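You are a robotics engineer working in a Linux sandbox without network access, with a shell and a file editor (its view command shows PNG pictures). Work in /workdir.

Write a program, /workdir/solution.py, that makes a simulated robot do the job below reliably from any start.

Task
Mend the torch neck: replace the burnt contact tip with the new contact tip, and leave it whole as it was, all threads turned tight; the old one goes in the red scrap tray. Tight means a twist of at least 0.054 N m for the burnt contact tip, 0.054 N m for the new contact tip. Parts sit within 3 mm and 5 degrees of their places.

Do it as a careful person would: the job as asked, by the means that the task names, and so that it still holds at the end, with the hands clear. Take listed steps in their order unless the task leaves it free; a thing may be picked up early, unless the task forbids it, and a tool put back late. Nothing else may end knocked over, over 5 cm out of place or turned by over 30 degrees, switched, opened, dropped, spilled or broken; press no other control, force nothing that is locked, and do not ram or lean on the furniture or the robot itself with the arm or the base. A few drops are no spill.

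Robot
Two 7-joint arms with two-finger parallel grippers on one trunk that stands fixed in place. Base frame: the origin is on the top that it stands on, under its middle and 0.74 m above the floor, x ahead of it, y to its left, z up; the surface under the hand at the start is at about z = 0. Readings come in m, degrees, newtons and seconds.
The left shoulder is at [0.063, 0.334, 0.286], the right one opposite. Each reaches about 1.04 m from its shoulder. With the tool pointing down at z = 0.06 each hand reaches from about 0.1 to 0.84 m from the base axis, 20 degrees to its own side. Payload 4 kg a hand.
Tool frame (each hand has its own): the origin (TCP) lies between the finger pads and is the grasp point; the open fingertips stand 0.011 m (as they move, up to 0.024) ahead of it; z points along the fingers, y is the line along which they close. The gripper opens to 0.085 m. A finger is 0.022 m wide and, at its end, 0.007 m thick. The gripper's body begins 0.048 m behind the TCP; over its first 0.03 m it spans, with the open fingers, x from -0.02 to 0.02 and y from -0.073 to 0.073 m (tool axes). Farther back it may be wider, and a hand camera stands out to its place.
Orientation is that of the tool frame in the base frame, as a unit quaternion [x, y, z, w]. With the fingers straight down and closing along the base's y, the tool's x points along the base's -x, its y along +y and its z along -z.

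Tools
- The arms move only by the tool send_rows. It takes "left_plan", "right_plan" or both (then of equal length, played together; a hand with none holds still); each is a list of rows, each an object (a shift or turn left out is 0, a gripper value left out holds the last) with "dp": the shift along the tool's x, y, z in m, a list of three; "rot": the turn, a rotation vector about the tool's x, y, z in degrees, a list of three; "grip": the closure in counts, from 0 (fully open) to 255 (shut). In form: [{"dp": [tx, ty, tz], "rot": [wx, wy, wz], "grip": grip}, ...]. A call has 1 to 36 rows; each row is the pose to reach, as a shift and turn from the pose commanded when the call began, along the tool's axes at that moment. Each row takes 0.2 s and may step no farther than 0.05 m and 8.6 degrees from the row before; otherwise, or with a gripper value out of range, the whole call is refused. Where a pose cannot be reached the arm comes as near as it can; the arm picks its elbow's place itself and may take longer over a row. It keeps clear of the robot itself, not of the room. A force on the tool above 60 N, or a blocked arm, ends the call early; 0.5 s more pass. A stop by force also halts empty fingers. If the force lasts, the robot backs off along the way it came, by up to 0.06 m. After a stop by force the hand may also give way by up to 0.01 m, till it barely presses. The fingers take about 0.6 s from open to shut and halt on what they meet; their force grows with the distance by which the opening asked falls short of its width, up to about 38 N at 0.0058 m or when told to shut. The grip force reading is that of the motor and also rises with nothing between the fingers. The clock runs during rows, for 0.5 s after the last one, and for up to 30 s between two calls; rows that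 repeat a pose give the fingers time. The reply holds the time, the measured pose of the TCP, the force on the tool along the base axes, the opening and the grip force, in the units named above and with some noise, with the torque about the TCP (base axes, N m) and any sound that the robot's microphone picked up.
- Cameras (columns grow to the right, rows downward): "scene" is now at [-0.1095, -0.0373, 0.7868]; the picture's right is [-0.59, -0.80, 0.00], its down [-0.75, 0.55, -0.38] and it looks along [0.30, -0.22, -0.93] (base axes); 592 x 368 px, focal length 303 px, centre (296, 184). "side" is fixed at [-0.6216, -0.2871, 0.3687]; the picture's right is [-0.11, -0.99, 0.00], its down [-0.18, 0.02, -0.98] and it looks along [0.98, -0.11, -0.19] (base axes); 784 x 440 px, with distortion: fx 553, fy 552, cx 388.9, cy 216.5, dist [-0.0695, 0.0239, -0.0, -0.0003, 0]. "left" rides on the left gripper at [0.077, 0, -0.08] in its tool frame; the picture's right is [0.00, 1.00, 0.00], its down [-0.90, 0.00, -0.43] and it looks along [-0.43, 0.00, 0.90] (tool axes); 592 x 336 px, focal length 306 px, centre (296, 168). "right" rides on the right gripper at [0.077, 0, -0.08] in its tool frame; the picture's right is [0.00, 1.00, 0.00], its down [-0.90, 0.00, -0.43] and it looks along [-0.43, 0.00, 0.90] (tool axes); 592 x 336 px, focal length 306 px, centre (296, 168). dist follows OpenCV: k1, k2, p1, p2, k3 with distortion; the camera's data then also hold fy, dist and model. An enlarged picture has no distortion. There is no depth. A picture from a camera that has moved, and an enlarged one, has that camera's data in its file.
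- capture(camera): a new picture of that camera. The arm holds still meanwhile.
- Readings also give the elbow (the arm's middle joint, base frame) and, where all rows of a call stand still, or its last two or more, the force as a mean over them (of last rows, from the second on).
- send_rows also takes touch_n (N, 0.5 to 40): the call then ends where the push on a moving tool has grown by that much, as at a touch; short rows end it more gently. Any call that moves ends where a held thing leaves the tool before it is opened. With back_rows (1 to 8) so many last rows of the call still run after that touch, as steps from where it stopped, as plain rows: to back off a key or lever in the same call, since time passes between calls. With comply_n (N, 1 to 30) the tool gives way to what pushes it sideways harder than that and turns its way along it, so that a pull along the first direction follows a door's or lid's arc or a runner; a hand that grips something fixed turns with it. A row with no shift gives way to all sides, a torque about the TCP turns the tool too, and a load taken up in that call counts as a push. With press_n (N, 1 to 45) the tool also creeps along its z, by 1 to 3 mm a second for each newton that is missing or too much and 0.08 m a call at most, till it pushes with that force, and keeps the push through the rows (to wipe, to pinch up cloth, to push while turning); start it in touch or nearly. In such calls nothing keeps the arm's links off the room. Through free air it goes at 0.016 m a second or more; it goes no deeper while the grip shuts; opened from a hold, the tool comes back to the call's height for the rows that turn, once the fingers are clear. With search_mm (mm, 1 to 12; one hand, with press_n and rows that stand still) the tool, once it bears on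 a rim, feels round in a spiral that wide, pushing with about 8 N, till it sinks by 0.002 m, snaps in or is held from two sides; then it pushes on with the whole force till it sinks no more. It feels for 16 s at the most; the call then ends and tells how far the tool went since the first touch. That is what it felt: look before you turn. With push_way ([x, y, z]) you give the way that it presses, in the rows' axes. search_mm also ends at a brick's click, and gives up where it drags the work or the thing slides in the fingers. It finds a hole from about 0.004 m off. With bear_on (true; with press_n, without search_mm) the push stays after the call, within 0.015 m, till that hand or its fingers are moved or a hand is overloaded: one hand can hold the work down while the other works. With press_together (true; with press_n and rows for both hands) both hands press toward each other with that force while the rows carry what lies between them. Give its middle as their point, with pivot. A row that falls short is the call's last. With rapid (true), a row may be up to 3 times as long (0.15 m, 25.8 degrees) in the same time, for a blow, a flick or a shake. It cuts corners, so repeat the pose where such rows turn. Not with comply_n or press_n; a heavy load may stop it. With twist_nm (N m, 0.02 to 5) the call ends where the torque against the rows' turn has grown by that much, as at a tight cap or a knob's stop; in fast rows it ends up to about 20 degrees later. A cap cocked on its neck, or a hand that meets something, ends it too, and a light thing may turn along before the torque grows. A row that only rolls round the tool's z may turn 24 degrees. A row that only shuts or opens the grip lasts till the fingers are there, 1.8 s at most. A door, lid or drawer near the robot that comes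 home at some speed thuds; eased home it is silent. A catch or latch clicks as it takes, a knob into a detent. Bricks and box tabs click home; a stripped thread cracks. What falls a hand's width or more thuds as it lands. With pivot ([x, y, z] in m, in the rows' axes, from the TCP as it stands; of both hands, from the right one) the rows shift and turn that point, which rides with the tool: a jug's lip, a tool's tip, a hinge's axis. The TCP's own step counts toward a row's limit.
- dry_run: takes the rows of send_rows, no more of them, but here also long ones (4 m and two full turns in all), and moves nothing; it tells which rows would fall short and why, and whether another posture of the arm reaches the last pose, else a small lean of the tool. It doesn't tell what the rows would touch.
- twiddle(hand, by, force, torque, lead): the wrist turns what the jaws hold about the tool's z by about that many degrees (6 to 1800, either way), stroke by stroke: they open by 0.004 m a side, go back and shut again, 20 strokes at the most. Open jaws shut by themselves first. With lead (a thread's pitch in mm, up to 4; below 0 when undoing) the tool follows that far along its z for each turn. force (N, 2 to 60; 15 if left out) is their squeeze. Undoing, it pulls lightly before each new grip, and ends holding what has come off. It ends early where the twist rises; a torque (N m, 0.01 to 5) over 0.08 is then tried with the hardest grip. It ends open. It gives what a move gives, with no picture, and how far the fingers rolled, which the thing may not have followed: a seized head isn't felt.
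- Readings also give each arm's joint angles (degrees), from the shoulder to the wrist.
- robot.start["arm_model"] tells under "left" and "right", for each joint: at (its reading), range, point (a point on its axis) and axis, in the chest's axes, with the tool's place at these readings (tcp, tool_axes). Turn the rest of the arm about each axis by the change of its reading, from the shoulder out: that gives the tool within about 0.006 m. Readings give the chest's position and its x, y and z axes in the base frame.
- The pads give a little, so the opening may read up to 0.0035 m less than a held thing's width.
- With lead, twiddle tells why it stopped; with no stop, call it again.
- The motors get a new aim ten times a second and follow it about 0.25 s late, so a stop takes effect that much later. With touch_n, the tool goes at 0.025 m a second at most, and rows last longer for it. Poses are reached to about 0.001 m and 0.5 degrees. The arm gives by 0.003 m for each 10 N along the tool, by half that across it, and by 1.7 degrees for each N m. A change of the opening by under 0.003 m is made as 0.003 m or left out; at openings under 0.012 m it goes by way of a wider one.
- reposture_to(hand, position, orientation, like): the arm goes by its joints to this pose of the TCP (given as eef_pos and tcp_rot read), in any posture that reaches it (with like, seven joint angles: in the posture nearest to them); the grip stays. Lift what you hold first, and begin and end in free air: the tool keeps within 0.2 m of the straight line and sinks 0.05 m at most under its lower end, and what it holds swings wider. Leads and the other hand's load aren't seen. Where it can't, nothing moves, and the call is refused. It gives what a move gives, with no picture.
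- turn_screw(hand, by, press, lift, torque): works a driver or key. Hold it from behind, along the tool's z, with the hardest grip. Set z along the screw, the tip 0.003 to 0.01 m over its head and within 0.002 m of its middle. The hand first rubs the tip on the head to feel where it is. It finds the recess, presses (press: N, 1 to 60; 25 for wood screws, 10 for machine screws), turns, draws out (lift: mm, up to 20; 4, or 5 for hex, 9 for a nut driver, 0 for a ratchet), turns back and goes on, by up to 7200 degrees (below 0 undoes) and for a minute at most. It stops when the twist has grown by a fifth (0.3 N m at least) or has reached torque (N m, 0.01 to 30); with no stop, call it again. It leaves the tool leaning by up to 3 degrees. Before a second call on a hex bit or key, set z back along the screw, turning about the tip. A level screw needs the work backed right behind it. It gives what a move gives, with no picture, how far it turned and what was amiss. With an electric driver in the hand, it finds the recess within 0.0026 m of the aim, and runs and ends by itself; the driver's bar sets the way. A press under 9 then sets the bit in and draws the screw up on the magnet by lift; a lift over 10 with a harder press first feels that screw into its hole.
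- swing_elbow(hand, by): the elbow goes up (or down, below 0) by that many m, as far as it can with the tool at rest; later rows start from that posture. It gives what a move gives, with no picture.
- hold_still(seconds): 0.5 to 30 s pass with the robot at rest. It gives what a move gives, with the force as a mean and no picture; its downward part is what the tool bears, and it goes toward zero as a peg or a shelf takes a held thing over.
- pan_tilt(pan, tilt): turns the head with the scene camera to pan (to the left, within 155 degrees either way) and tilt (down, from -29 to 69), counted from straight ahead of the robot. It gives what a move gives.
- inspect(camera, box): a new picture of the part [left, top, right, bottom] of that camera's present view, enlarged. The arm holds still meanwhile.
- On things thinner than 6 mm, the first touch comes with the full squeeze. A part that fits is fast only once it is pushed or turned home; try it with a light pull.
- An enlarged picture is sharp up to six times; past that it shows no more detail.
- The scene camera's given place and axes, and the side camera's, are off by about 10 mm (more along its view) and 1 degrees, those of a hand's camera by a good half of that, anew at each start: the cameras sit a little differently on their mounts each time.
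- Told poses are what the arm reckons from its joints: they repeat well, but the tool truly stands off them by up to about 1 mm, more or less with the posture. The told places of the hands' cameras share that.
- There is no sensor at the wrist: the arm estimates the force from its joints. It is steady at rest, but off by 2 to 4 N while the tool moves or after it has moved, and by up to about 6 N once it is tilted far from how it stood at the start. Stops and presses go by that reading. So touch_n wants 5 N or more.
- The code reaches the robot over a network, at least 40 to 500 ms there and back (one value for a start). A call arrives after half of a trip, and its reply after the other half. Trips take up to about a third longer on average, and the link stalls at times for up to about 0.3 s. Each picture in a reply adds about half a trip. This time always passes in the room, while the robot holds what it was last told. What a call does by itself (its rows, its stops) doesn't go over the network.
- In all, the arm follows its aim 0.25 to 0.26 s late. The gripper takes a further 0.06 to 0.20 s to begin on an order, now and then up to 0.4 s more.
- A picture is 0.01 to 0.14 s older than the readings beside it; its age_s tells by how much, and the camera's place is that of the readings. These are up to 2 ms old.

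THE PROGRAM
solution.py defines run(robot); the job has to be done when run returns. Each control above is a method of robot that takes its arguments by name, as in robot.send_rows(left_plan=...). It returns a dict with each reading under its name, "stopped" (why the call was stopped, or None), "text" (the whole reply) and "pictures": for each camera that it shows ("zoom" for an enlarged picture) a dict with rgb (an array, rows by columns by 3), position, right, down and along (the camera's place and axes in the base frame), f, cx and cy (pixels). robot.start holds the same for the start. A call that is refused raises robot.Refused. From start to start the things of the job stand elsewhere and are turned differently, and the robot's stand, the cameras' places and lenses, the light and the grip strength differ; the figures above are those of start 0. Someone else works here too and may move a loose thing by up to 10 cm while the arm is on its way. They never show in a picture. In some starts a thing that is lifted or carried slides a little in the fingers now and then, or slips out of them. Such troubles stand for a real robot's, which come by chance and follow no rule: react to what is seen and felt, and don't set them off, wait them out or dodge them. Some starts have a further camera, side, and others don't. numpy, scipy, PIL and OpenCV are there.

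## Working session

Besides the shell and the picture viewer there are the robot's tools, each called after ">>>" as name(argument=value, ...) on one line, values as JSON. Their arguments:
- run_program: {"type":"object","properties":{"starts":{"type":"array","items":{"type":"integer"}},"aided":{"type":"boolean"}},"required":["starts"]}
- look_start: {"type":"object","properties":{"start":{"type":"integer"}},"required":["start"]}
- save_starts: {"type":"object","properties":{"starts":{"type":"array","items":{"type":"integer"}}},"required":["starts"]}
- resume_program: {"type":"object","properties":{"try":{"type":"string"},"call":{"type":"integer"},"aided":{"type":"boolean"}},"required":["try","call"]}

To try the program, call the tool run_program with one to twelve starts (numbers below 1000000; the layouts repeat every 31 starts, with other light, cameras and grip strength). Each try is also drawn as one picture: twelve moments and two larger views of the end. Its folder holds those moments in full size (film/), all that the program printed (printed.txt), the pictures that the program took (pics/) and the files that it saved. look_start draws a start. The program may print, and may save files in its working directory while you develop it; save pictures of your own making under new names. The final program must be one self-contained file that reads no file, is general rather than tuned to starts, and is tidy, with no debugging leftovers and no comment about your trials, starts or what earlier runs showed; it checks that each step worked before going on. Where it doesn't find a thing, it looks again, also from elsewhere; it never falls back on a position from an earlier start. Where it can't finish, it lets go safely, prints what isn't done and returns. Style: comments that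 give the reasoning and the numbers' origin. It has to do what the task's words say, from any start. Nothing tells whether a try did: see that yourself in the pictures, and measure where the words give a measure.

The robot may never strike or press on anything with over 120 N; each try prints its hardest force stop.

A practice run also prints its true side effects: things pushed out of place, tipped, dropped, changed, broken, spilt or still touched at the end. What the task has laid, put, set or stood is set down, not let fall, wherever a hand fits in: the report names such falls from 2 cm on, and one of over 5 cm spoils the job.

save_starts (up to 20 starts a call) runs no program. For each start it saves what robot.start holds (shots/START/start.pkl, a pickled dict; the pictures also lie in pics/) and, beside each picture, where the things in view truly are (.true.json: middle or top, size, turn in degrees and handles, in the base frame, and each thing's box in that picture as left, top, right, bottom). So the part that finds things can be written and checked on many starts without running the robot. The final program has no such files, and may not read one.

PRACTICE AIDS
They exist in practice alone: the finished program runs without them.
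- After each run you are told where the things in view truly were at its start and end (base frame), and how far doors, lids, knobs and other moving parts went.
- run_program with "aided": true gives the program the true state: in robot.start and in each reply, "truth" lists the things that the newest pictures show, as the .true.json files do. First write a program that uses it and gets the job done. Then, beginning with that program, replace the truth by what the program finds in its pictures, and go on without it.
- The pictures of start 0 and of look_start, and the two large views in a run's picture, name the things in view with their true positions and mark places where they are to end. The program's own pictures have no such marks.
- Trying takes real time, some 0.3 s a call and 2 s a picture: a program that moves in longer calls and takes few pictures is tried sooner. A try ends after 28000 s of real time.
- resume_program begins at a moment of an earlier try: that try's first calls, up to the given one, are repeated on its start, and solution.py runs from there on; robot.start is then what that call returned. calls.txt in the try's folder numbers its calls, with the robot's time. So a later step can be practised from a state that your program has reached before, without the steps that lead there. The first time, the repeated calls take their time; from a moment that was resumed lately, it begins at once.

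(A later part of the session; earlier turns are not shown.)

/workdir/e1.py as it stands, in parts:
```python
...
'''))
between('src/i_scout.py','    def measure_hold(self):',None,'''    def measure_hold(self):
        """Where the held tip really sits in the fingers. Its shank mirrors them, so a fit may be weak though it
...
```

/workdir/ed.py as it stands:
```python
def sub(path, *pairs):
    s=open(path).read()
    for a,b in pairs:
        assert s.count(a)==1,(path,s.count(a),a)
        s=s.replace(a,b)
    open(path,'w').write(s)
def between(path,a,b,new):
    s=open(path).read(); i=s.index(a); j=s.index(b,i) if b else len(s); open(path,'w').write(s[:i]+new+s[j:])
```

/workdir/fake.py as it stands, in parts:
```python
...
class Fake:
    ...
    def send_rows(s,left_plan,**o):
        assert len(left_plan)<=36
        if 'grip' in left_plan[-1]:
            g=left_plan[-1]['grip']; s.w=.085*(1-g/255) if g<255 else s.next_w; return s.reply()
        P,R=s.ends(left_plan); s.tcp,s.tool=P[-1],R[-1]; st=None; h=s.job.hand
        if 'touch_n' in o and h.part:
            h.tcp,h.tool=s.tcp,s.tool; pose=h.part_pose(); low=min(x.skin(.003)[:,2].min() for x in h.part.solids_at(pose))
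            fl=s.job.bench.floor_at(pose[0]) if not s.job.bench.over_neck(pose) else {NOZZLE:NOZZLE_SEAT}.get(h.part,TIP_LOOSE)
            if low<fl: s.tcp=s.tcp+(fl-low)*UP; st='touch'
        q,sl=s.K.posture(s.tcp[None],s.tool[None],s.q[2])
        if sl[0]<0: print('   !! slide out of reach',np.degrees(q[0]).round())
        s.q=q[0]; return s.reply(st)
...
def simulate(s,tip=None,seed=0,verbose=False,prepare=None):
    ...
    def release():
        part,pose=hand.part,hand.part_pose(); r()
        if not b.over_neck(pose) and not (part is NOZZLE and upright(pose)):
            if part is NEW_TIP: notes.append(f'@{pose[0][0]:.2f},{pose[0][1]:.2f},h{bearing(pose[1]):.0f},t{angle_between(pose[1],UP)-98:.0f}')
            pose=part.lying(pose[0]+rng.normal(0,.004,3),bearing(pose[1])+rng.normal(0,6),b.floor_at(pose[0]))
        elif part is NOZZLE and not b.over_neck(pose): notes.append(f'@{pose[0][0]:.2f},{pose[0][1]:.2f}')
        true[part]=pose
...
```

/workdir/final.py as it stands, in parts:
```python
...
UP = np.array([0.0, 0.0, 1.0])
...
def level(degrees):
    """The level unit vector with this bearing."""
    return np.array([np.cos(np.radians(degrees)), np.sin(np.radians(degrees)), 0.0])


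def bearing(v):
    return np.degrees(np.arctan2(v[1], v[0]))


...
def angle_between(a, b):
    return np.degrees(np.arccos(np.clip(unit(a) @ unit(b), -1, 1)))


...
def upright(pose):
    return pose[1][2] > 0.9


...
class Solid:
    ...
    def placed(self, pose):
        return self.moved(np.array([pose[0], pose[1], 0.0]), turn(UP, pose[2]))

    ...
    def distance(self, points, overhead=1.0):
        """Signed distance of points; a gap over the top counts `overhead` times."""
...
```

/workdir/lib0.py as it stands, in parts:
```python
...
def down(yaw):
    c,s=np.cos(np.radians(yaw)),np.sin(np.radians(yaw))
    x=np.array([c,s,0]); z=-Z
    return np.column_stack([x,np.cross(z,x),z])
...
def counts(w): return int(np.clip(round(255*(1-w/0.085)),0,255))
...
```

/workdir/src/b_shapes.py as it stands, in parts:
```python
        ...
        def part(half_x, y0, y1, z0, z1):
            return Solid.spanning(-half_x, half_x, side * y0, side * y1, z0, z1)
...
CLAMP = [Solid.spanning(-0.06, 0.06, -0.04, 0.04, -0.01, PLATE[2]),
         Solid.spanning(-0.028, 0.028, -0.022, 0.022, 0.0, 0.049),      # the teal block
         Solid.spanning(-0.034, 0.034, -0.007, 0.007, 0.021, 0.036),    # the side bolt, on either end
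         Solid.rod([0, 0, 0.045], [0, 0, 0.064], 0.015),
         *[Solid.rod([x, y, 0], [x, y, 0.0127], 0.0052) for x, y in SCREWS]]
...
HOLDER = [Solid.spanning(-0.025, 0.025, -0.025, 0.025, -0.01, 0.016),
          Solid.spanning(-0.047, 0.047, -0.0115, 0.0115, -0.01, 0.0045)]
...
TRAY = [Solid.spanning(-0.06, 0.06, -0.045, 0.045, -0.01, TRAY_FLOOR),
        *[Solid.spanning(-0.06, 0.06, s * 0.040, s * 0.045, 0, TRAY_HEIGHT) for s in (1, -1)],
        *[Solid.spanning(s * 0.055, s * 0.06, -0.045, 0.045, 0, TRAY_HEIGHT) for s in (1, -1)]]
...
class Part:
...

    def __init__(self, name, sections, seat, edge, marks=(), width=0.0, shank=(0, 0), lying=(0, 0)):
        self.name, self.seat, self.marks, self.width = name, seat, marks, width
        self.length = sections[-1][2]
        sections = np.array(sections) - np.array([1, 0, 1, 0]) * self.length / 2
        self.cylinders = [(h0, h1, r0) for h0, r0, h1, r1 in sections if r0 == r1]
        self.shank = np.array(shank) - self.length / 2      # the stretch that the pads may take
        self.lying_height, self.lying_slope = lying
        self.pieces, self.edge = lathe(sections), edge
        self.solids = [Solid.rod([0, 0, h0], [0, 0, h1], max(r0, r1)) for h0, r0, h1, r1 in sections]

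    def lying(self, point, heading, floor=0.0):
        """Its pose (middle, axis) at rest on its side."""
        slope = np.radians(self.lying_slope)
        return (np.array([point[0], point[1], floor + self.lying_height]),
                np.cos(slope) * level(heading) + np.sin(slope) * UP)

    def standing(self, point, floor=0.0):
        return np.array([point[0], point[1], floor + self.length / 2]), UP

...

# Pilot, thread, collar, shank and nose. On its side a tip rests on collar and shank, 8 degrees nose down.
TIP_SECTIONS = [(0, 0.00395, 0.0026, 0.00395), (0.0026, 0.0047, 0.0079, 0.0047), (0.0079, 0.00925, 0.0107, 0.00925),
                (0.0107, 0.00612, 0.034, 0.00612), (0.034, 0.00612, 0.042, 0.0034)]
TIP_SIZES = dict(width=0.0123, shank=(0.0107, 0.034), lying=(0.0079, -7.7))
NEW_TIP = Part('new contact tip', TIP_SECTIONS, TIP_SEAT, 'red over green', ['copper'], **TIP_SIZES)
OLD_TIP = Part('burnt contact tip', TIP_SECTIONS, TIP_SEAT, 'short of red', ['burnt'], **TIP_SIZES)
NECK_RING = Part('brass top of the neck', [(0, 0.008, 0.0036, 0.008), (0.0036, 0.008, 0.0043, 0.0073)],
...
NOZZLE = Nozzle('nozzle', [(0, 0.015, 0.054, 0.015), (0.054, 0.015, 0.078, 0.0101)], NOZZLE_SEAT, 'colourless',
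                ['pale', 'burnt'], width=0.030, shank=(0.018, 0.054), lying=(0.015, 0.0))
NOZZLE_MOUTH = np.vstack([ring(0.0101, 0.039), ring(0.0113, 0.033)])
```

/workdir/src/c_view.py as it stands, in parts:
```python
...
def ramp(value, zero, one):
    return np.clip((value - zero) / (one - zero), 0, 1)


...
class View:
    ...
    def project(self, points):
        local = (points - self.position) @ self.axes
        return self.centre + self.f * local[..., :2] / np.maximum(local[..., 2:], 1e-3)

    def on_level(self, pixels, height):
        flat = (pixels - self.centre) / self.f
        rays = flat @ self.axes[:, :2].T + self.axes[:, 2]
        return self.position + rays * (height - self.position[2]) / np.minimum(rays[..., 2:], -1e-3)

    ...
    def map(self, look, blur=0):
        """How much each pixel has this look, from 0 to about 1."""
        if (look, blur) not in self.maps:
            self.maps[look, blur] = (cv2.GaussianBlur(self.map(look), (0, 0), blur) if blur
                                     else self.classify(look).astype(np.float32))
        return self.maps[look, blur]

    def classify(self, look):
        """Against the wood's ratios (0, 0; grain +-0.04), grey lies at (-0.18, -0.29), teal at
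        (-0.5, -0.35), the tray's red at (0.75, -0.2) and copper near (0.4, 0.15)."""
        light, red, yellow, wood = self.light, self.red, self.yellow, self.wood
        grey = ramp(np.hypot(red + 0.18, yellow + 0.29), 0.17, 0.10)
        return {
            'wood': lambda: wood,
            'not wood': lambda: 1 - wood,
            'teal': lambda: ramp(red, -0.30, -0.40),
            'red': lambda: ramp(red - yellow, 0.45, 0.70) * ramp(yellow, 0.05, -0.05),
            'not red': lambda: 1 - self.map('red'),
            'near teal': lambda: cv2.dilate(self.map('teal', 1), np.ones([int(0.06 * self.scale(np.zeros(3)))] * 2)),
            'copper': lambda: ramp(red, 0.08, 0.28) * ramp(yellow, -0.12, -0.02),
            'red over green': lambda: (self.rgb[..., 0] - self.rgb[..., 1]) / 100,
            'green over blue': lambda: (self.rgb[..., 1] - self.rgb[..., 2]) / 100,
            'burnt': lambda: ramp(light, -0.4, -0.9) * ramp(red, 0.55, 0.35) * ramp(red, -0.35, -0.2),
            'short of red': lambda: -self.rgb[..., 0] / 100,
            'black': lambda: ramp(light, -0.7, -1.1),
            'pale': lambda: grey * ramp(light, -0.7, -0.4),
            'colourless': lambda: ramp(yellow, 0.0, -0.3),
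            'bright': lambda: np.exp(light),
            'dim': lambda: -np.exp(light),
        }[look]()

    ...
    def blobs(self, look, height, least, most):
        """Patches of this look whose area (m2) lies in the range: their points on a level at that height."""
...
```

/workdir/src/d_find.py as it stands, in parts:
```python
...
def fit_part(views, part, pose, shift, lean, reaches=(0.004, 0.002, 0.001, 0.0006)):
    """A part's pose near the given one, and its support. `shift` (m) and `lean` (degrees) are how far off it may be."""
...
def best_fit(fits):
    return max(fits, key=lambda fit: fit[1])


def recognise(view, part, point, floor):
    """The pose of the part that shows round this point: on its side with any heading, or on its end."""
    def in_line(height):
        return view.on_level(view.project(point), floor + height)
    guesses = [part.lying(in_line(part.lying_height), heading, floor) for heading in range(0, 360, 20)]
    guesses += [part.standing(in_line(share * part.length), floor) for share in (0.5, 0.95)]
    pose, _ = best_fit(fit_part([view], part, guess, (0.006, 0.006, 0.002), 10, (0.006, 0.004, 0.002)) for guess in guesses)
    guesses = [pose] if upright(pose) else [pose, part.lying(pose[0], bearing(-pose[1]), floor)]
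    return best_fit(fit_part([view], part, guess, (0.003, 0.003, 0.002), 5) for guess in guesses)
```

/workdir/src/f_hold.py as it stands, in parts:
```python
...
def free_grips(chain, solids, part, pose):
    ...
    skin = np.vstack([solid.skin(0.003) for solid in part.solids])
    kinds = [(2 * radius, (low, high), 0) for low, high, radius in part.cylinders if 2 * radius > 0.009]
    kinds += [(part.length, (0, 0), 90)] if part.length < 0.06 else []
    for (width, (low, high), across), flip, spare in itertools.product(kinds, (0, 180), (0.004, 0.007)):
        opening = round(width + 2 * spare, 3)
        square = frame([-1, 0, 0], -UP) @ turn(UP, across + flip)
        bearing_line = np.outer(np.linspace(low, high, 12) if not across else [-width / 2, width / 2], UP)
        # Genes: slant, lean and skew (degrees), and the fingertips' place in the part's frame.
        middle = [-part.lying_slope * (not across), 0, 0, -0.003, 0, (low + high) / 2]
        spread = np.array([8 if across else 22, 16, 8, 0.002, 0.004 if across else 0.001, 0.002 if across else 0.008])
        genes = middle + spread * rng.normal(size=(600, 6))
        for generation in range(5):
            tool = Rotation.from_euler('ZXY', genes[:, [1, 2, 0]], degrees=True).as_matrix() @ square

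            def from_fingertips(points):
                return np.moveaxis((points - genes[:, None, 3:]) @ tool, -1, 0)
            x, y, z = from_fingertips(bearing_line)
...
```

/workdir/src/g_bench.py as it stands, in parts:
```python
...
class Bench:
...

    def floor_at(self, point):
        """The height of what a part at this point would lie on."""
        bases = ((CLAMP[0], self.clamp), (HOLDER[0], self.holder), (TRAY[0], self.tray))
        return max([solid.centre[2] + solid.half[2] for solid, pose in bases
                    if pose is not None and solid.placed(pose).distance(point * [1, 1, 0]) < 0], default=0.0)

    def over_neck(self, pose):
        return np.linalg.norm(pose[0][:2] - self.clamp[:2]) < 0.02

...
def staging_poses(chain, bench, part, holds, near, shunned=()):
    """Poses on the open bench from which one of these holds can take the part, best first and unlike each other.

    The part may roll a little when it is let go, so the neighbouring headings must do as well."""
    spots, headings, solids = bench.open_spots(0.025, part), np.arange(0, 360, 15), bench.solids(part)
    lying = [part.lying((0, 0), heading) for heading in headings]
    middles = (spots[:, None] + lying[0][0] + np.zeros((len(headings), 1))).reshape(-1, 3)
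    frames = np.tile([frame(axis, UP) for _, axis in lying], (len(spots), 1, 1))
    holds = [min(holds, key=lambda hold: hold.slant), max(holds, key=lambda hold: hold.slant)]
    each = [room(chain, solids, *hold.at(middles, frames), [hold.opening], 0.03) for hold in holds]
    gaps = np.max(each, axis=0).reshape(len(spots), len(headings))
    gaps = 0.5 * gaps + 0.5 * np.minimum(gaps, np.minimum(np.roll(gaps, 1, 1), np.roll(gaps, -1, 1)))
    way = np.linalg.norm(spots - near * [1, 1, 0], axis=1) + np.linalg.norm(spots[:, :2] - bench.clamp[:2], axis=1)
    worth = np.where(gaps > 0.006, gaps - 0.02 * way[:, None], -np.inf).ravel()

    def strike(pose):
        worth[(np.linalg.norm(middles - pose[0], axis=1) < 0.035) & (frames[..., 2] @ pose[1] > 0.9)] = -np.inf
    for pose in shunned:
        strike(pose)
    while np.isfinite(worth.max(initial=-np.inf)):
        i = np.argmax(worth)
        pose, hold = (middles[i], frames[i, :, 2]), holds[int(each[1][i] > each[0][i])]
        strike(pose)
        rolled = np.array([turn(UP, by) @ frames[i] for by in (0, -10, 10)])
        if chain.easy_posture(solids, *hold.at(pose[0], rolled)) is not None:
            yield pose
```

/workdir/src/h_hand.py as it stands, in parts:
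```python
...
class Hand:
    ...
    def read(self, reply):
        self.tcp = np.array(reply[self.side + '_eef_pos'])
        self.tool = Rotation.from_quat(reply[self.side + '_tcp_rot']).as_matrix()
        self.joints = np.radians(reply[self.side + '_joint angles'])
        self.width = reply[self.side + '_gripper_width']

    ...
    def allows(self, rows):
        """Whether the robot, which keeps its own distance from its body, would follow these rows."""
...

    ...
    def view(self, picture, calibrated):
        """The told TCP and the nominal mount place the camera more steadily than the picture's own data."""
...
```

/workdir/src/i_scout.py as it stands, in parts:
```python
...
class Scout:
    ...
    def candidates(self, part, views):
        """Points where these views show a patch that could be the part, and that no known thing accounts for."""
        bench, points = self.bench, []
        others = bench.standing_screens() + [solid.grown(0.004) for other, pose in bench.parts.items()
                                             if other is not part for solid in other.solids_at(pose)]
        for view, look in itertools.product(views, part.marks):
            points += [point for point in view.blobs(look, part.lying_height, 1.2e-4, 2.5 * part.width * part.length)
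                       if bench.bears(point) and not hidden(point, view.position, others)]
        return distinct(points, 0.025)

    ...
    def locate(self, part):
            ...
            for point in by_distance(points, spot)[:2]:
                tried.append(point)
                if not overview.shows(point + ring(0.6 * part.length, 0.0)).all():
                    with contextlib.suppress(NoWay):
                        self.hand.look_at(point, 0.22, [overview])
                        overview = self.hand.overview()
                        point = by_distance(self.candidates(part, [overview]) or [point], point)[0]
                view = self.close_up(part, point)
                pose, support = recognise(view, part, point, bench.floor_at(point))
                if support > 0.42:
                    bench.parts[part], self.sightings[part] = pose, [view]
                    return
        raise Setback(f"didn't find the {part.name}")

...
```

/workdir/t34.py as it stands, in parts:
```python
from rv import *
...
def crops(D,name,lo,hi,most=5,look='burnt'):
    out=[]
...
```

```bash
cd /workdir && cp -r src src_bak31 && cat > e3.py <<'E'
from ed import *
sub('src/b_shapes.py',
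('''width=0.0, shank=(0, 0), lying=(0, 0)):''','''width=0.0, shank=(0, 0)):'''),
('''        self.lying_height, self.lying_slope = lying
''','''        self.profile = np.vstack([np.linspace(row[:2], row[2:], 12) for row in sections]).T
'''),
('''    def lying(self, point, heading, floor=0.0):
        """Its pose (middle, axis) at rest on its side."""
        slope = np.radians(self.lying_slope)
        return (np.array([point[0], point[1], floor + self.lying_height]),
                np.cos(slope) * level(heading) + np.sin(slope) * UP)
''','''    def lying(self, point, heading, floor_at=lambda points: 0.0):
        """Its pose (middle, axis) at rest on its side: as low as what is under it allows."""
        (along, radii), slopes = self.profile, np.radians(np.arange(-40, 40, 0.5))
        floors = floor_at(point + np.outer(along, level(heading)))
        heights = (floors + np.outer(np.cos(slopes), radii) - np.outer(np.sin(slopes), along)).max(1)
        slope = slopes[np.argmin(heights)]
        return np.append(point[:2], heights.min()), np.cos(slope) * level(heading) + np.sin(slope) * UP
'''),
('''# Pilot, thread, collar, shank and nose. On its side a tip rests on collar and shank, 8 degrees nose down.''','''# Pilot, thread, collar, shank and nose.'''),
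(''', lying=(0.0079, -7.7))''',''')'''),
("""                ['pale', 'burnt'], width=0.030, shank=(0.018, 0.054), lying=(0.015, 0.0))""","""                ['pale', 'sooty'], width=0.030, shank=(0.018, 0.054))"""),
("'short of red', ['burnt']","'burnt', ['burnt']"))
sub('src/c_view.py',
("""        (-0.5, -0.35), the tray's red at (0.75, -0.2) and copper near (0.4, 0.15).\"\"\"""",
"""        (-0.5, -0.35), the tray's red at (0.75, -0.2), copper near (0.4, 0.15) and the burnt tip at (0, -0.21).\"\"\""""),
("""            'burnt': lambda: ramp(light, -0.4, -0.9) * ramp(red, 0.55, 0.35) * ramp(red, -0.35, -0.2),
            'short of red': lambda: -self.rgb[..., 0] / 100,
""","""            'off grey': lambda: 0.85 * red - 0.53 * yellow,     # across the line from wood to grey, where shade lies
            'burnt': lambda: (ramp(np.abs(self.map('off grey', 1) - 0.14), 0.11, 0.05) * ramp(yellow, -0.03, -0.11)
                              * ramp(light, -0.15, -0.4)),
            'sooty': lambda: ramp(light, -0.4, -0.9) * ramp(red, 0.55, 0.35) * ramp(red, -0.35, -0.2),
            'short of red': lambda: -self.rgb[..., 0] / 100,
"""))
between('src/d_find.py','def recognise(',None,'''def recognise(view, part, point, floor_at):
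    """The pose of the part that shows round this point: on its side with any heading, or on its end."""
    sight = view.on_level(view.project(point), np.arange(0.13, 0, -0.001)[:, None])
    floors = floor_at(sight)

    def first_within(height):
        return np.argmax(sight[:, 2] <= floors + height)
    guesses = [part.lying(sight[first_within(0.6 * part.width)], heading, floor_at) for heading in range(0, 360, 20)]
    guesses += [part.standing(sight[i], floors[i]) for i in (first_within(share * part.length) for share in (0.5, 0.95))]
    pose, _ = best_fit(fit_part([view], part, guess, (0.006, 0.006, 0.002), 10, (0.006, 0.004, 0.002)) for guess in guesses)
    guesses = [pose] + [part.lying(pose[0], bearing(way * pose[1]), floor_at) for way in (1, -1) if not upright(pose)]
    return best_fit(fit_part([view], part, guess, (0.003, 0.003, 0.002), 5) for guess in guesses)
''')
sub('src/f_hold.py',("middle = [-part.lying_slope * (not across),","middle = [(angle_between(pose[1], UP) - 90) * (not across),"))
between('src/g_bench.py','    def floor_at(','    def over_neck','''    def floor_at(self, points):
        """The height of what a part would rest on at these points. Nothing 2 cm above them counts."""
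        floors = np.zeros(len(points))
        for shape, pose in ((CLAMP, self.clamp), (HOLDER, self.holder), (TRAY, self.tray)):
            for solid in shape if pose is not None else ():
                top = solid.centre[2] + solid.half[2]
                over = solid.placed(pose).distance(points * [1, 1, 0] + solid.centre[2] * UP) < 0
                floors = np.maximum(floors, top * (over & (points[:, 2] > top - 0.02)))
        return floors

''')
sub('src/g_bench.py',("part.lying((0, 0), heading)","part.lying(np.zeros(3), heading)"))
sub('src/i_scout.py',("view.blobs(look, part.lying_height,","view.blobs(look, 0.6 * part.width,"),("bench.floor_at(point))","bench.floor_at)"))
sub('fake.py',("b.floor_at(pose[0]))","b.floor_at)"),("s.job.bench.floor_at(pose[0])","s.job.bench.floor_at(pose[0][None]*[1,1,0])[0]"))
E
python3 e3.py; export OMP_NUM_THREADS=1 OPENBLAS_NUM_THREADS=1; python3 - <<'E'
import re
s=open('t34.py').read()
exec(s)
E
```

```text
(no output)
```

View /workdir/o.png

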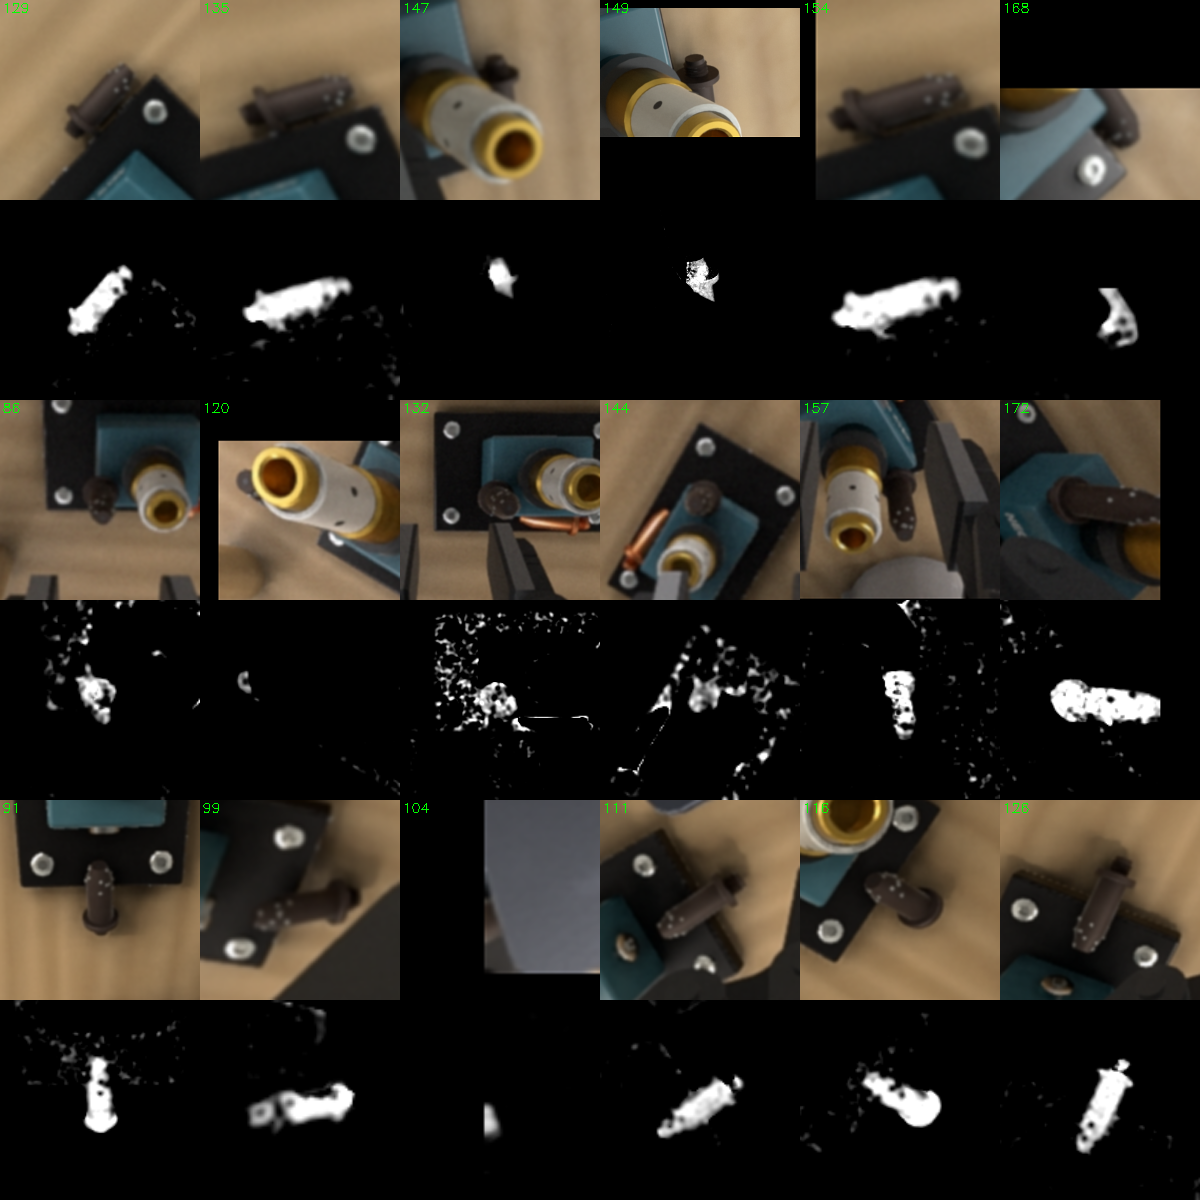

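```bash
cd /workdir && ls && wc -l src/*.py && cat src/0_head.py src/a_geom.py src/b_shapes.py
```

```text
cal.pkl
crop.py
dev.py
ds.py
e1.py
e2.py
e3.py
ed.py
exp.py
f0.txt
f1.txt
fake.py
final.py
held.pkl
hooks.py
last.py
lib0.py
log.txt
mk.sh
mont.py
o.png
pics
runs
rv.py
shots
solution.py
src
src_bak31
src_v1
start0
t.py
t10.py
t11.py
t12.py
t13.py
t2.py
t20.py
t21.py
t22.py
t23.py
t24.py
t25.py
t3.py
t30.py
t31.py
t32.py
t33.py
t34.py
t35.py
t4.py
t5.py
t6.py
t7.py
t8.py
t9.py
tab.py
things.pkl
tips.pkl
v
vis.py
x1.py
x2.py
x3.py
x3a.py
x3b.py
    11 src/0_head.py
   133 src/a_geom.py
   140 src/b_shapes.py
   262 src/c_view.py
   153 src/d_find.py
   168 src/e_arm.py
   109 src/f_hold.py
   118 src/g_bench.py
   239 src/h_hand.py
   250 src/i_scout.py
   380 src/j_job.py
  1963 total
import contextlib
import copy
import dataclasses
import functools
import itertools
import re

import cv2
import numpy as np
from scipy.ndimage import distance_transform_edt, map_coordinates
from scipy.spatial.transform import Rotation

UP = np.array([0.0, 0.0, 1.0])


# ---------------------------------------------------------------- geometry

def unit(v):
    v = np.asarray(v, float)
    return v / np.linalg.norm(v)


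def turn(axis, degrees):
    return Rotation.from_rotvec(unit(axis) * np.radians(degrees)).as_matrix()


def level(degrees):
    """The level unit vector with this bearing."""
    return np.array([np.cos(np.radians(degrees)), np.sin(np.radians(degrees)), 0.0])


def bearing(v):
    return np.degrees(np.arctan2(v[1], v[0]))


def wrapped(radians):
    return (radians + np.pi) % (2 * np.pi) - np.pi


def angle_between(a, b):
    return np.degrees(np.arccos(np.clip(unit(a) @ unit(b), -1, 1)))


def frame(z, x):
    """Axes with this z, and with x as near to the given one as can be."""
    z = unit(z)
    x = unit(x - (x @ z) * z)
    return np.column_stack([x, np.cross(z, x), z])


def pointing_down(yaw):
    """Tool axes with the fingers straight down and the hand camera at this bearing."""
    return frame(-UP, level(yaw))


def any_frame(z):
    return frame(z, np.eye(3)[np.argmin(np.abs(z))])


def upright(pose):
    return pose[1][2] > 0.9


def box(x0, x1, y0, y1, z0, z1):
    return np.array([[x, y, z] for x in (x0, x1) for y in (y0, y1) for z in (z0, z1)], float)


def ring(radius, height, x=0.0, y=0.0, n=32):
    t = np.arange(n) * 2 * np.pi / n
    return np.column_stack([x + radius * np.cos(t), y + radius * np.sin(t), np.full(n, height)])


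def lathe(sections):
    """Convex pieces of a turned part, from rows of (height, radius, height, radius)."""
    return [np.vstack([ring(r0, h0), ring(r1, h1)]) for h0, r0, h1, r1 in sections]


def place(points, pose):
    """Points of a thing that stands on the bench at pose = (x, y, yaw)."""
    return points @ turn(UP, pose[2]).T + [pose[0], pose[1], 0.0]


class Solid:
    """A box whose upright edges may be rounded; rounded all the way it is a cylinder."""

    def __init__(self, centre, half, axes=np.eye(3), rounding=0.0):
        self.centre, self.half = np.array(centre, float), np.array(half, float)
        self.axes, self.rounding = axes, rounding

    @staticmethod
    def spanning(x0, x1, y0, y1, z0, z1):
        low, high = np.array([x0, y0, z0]), np.array([x1, y1, z1])
        return Solid((low + high) / 2, np.abs(high - low) / 2)

    @staticmethod
    def rod(start, end, radius):
        span = np.subtract(end, start)
        return Solid(np.add(start, end) / 2, [radius, radius, np.linalg.norm(span) / 2], any_frame(span), radius)

    def moved(self, shift, axes):
        return Solid(shift + axes @ self.centre, self.half, axes @ self.axes, self.rounding)

    def placed(self, pose):
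        return self.moved(np.array([pose[0], pose[1], 0.0]), turn(UP, pose[2]))

    def grown(self, by):
        return Solid(self.centre, self.half + by, self.axes, self.rounding + by * (self.rounding > 0))

    def distance(self, points, overhead=1.0):
        """Signed distance of points; a gap over the top counts `overhead` times."""
        local = (points - self.centre) @ self.axes
        x = np.abs(local[..., 0]) - (self.half[0] - self.rounding)
        y = np.abs(local[..., 1]) - (self.half[1] - self.rounding)
        side = np.hypot(np.maximum(x, 0), np.maximum(y, 0)) + np.minimum(np.maximum(x, y), 0) - self.rounding
        end = np.abs(local[..., 2]) - self.half[2]
        if self.axes[2, 2] > 0.999:
            end = np.where(local[..., 2] > 0, end * overhead, end)
        return np.hypot(np.maximum(side, 0), np.maximum(end, 0)) + np.minimum(np.maximum(side, end), 0)

    def blocks(self, points, eye):
        """Whether the line of sight from the eye to each point passes through it. Round counts as eight-sided."""
        faces = self.axes @ np.array([[1, 0, 0, 0.707, 0.707], [0, 1, 0, 0.707, -0.707], [0, 0, 1, 0, 0]])
        half = np.append(self.half, [0.707 * (self.half[:2].sum() - 2 * self.rounding) + self.rounding] * 2)
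        start, ways = (eye - self.centre) @ faces, (points - eye) @ faces + 1e-12
        first, second = (-half - start) / ways, (half - start) / ways
        enter, leave = np.minimum(first, second).max(-1), np.maximum(first, second).min(-1)
        return (enter < leave) & (enter < 1) & (leave > 0)

    def skin(self, step):
        """Points on the surface, about `step` apart."""
        grids = [np.linspace(-h, h, int(np.ceil(2 * h / step)) + 1) for h in self.half]
        points = np.stack(np.meshgrid(*grids), -1).reshape(-1, 3)
        points = points[(np.abs(points) > self.half - 1e-9).any(1)]
        if self.rounding:
            flat = points[:, :2]
            flat *= np.minimum(1, self.rounding / (np.linalg.norm(flat, axis=1, keepdims=True) + 1e-9))
        return self.centre + points @ self.axes.T


def hidden(points, eye, solids):
    covered = np.zeros(points.shape[:-1], bool)
    for solid in solids:
        covered |= solid.blocks(points, eye)
    return covered


# ---------------------------------------------------------------- the robot's shape

CAMERA_PLACE = np.array([0.077, 0.0, -0.0805])
CAMERA_PITCH = 25.5
CAMERA_AXES = turn([0, 1, 0], -CAMERA_PITCH) @ turn(UP, 90)
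FULL_OPENING = 0.085
PAD_HALF_WIDTH, PAD_LENGTH = 0.011, 0.0375


def fingertip_lead(opening):
    """How far the fingertips stand ahead of the TCP: they swing on 57 mm links, 11 mm open, 24.5 shut."""
    return np.sqrt(0.057 ** 2 - (opening / 2 - 0.0057) ** 2) - 0.0325


def finger_solids(opening):
    tip, inner = fingertip_lead(opening), opening / 2
    link_end = -0.063 - 0.022 * (opening / FULL_OPENING) ** 2
    solids = []
    for side in (1, -1):
        def part(half_x, y0, y1, z0, z1):
            return Solid.spanning(-half_x, half_x, side * y0, side * y1, z0, z1)
        solids += [part(PAD_HALF_WIDTH, inner, inner + 0.007, tip - PAD_LENGTH, tip),
                   part(0.009, inner, inner + 0.0125, tip - 0.042, tip - 0.0065),
                   part(0.0135, inner, inner + 0.031, tip - 0.060, tip - 0.040),
                   part(0.0195, inner - 0.004, inner + 0.011, -0.048, tip - 0.040),
                   part(0.0135, 0.03, max(0.064, inner + 0.031), link_end - 0.006, tip - 0.058)]
    return solids


HAND_BODY = [Solid.spanning(-0.02, 0.02, -0.043, 0.043, -0.10, -0.048),      # palm
             Solid.rod([0, 0, -0.098], [0, 0, -0.14], 0.039),                # motor housing
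             Solid.spanning(-0.055, -0.03, -0.016, 0.016, -0.12, -0.081),    # cable box
             Solid.spanning(0.03, 0.098, -0.016, 0.016, -0.116, -0.077),     # hand camera on its strut
             Solid.spanning(0.0, 0.077, -0.047, 0.047, -0.165, -0.137),      # the wrist's own camera module
             Solid.rod([0, 0, -0.14], [0, 0, -0.29], 0.046)]                 # wrist
WRIST_SETBACK = 0.31
JOINT_MARGIN = 0.12     # rad; kept from the joints' stops, for the corrections that follow a move
JOINT_LEVERS = np.array([0.65, 0.65, 0.45, 0.5, 0.25, 0.33, 0.1])   # from each joint's axis to the hand's far parts
WORKING_RANGE = 0.85    # from the base axis, with the tool pointing down

# The stand carries the head on a pole, whose foot has a plate that juts out ahead.
POLE = [Solid.rod([0, 0, 0], [0, 0, 0.09], 0.052),
        Solid.spanning(-0.095, 0.077, -0.034, 0.034, 0.085, 0.112),
        Solid.rod([0, 0, 0.11], [-0.075, 0, 0.46], 0.024)]
HEAD = [Solid.rod([-0.075, 0, 0.46], [-0.14, 0, 0.76], 0.03), Solid([-0.14, 0, 0.82], [0.1, 0.1, 0.08], rounding=0.1)]


def pan_toward(point):
    return bearing(point[:2] - HEAD[1].centre[:2])


# ---------------------------------------------------------------- the things of the job
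# Sizes (m) were measured in calibrated close-ups. Where things stand is found anew each time.

PLATE = (0.0593, 0.0391, 0.010)     # half length, half width and thickness of the clamp's base plate
SCREWS = [(x, y) for x in (-0.048, 0.048) for y in (-0.028, 0.028)]
CLAMP = [Solid.spanning(-0.06, 0.06, -0.04, 0.04, -0.01, PLATE[2]),
         Solid.spanning(-0.028, 0.028, -0.022, 0.022, 0.0, 0.049),      # the teal block
         Solid.spanning(-0.034, 0.034, -0.007, 0.007, 0.021, 0.036),    # the side bolt, on either end
         Solid.rod([0, 0, 0.045], [0, 0, 0.064], 0.015),
         *[Solid.rod([x, y, 0], [x, y, 0.0127], 0.0052) for x, y in SCREWS]]
NOZZLE_SEAT = 0.064                 # height of the nozzle's lower end when it is home
NECK_TOP = 0.106
NECK = [Solid.rod([0, 0, NOZZLE_SEAT], [0, 0, 0.102], 0.0115), Solid.rod([0, 0, 0.1], [0, 0, NECK_TOP], 0.008)]
TIP_SEAT = 0.098                    # height of a tip's lower end when it is tight
TIP_LOOSE = 0.103                   # and when it only stands in the bore, on its first thread
PITCH_MM = 1.5

HOLDER = [Solid.spanning(-0.025, 0.025, -0.025, 0.025, -0.01, 0.016),
          Solid.spanning(-0.047, 0.047, -0.0115, 0.0115, -0.01, 0.0045)]

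TRAY_HALF, TRAY_HEIGHT, TRAY_FLOOR = (0.06, 0.045), 0.026, 0.004
TRAY = [Solid.spanning(-0.06, 0.06, -0.045, 0.045, -0.01, TRAY_FLOOR),
        *[Solid.spanning(-0.06, 0.06, s * 0.040, s * 0.045, 0, TRAY_HEIGHT) for s in (1, -1)],
        *[Solid.spanning(s * 0.055, s * 0.06, -0.045, 0.045, 0, TRAY_HEIGHT) for s in (1, -1)]]

# The leaflet is a board that leans back at 60 degrees on a prop. Its origin is its lower edge's middle.
BOARD_HALF, BOARD_LENGTH, BOARD_AXES = 0.21, 0.305, turn([1, 0, 0], 60)
LEAFLET = [Solid.spanning(-BOARD_HALF, BOARD_HALF, -0.002, BOARD_LENGTH, -0.04, 0).moved(np.zeros(3), BOARD_AXES),
           Solid.spanning(-BOARD_HALF, BOARD_HALF, 0.09, 0.195, 0, 0.15)]
BENCH = Solid.spanning(-2, 2, -2, 2, -1, 0)


class Part:
    """A turned part. Its frame has the origin at mid length, and z toward the end that is up when fitted.

    `edge` is the look that falls off at its outline, and `marks` are the looks of patches that give it away."""

    def __init__(self, name, sections, seat, edge, marks=(), width=0.0, shank=(0, 0)):
        self.name, self.seat, self.marks, self.width = name, seat, marks, width
        self.length = sections[-1][2]
        sections = np.array(sections) - np.array([1, 0, 1, 0]) * self.length / 2
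        self.cylinders = [(h0, h1, r0) for h0, r0, h1, r1 in sections if r0 == r1]
        self.shank = np.array(shank) - self.length / 2      # the stretch that the pads may take
        self.profile = np.vstack([np.linspace(row[:2], row[2:], 12) for row in sections]).T
        self.pieces, self.edge = lathe(sections), edge
        self.solids = [Solid.rod([0, 0, h0], [0, 0, h1], max(r0, r1)) for h0, r0, h1, r1 in sections]

    def lying(self, point, heading, floor_at=lambda points: 0.0):
        """Its pose (middle, axis) at rest on its side: as low as what is under it allows."""
        (along, radii), slopes = self.profile, np.radians(np.arange(-40, 40, 0.5))
        floors = floor_at(point + np.outer(along, level(heading)))
        heights = (floors + np.outer(np.cos(slopes), radii) - np.outer(np.sin(slopes), along)).max(1)
        slope = slopes[np.argmin(heights)]
        return np.append(point[:2], heights.min()), np.cos(slope) * level(heading) + np.sin(slope) * UP

    def standing(self, point, floor=0.0):
        return np.array([point[0], point[1], floor + self.length / 2]), UP

    def silhouette(self, pose):
        """What shows of it in about this pose: the look, the pieces in its own frame, and how hazy (m) the edge is."""
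        return self.edge, self.pieces, 0.0

    def solids_at(self, pose):
        return [solid.moved(pose[0], any_frame(pose[1])) for solid in self.solids]


class Nozzle(Part):
    """It is a mirror with a sooty mouth. Standing, it mirrors the bench and only the mouth shows. Lying, it
    mirrors the grey room over seven eighths of its width, and that band's edges are hazy by 3 mm."""

    def silhouette(self, pose):
        if upright(pose):
            return 'dim', [NOZZLE_MOUTH], 0.0
        return self.edge, [piece * [0.875, 0.875, 1] for piece in self.pieces], 0.003


# Pilot, thread, collar, shank and nose.
TIP_SECTIONS = [(0, 0.00395, 0.0026, 0.00395), (0.0026, 0.0047, 0.0079, 0.0047), (0.0079, 0.00925, 0.0107, 0.00925),
                (0.0107, 0.00612, 0.034, 0.00612), (0.034, 0.00612, 0.042, 0.0034)]
TIP_SIZES = dict(width=0.0123, shank=(0.0107, 0.034))
NEW_TIP = Part('new contact tip', TIP_SECTIONS, TIP_SEAT, 'red over green', ['copper'], **TIP_SIZES)
OLD_TIP = Part('burnt contact tip', TIP_SECTIONS, TIP_SEAT, 'burnt', ['burnt'], **TIP_SIZES)
NECK_RING = Part('brass top of the neck', [(0, 0.008, 0.0036, 0.008), (0.0036, 0.008, 0.0043, 0.0073)],
                 NECK_TOP - 0.0043, 'green over blue')
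NOZZLE = Nozzle('nozzle', [(0, 0.015, 0.054, 0.015), (0.054, 0.015, 0.078, 0.0101)], NOZZLE_SEAT, 'colourless',
                ['pale', 'sooty'], width=0.030, shank=(0.018, 0.054))
NOZZLE_MOUTH = np.vstack([ring(0.0101, 0.039), ring(0.0113, 0.033)])
```

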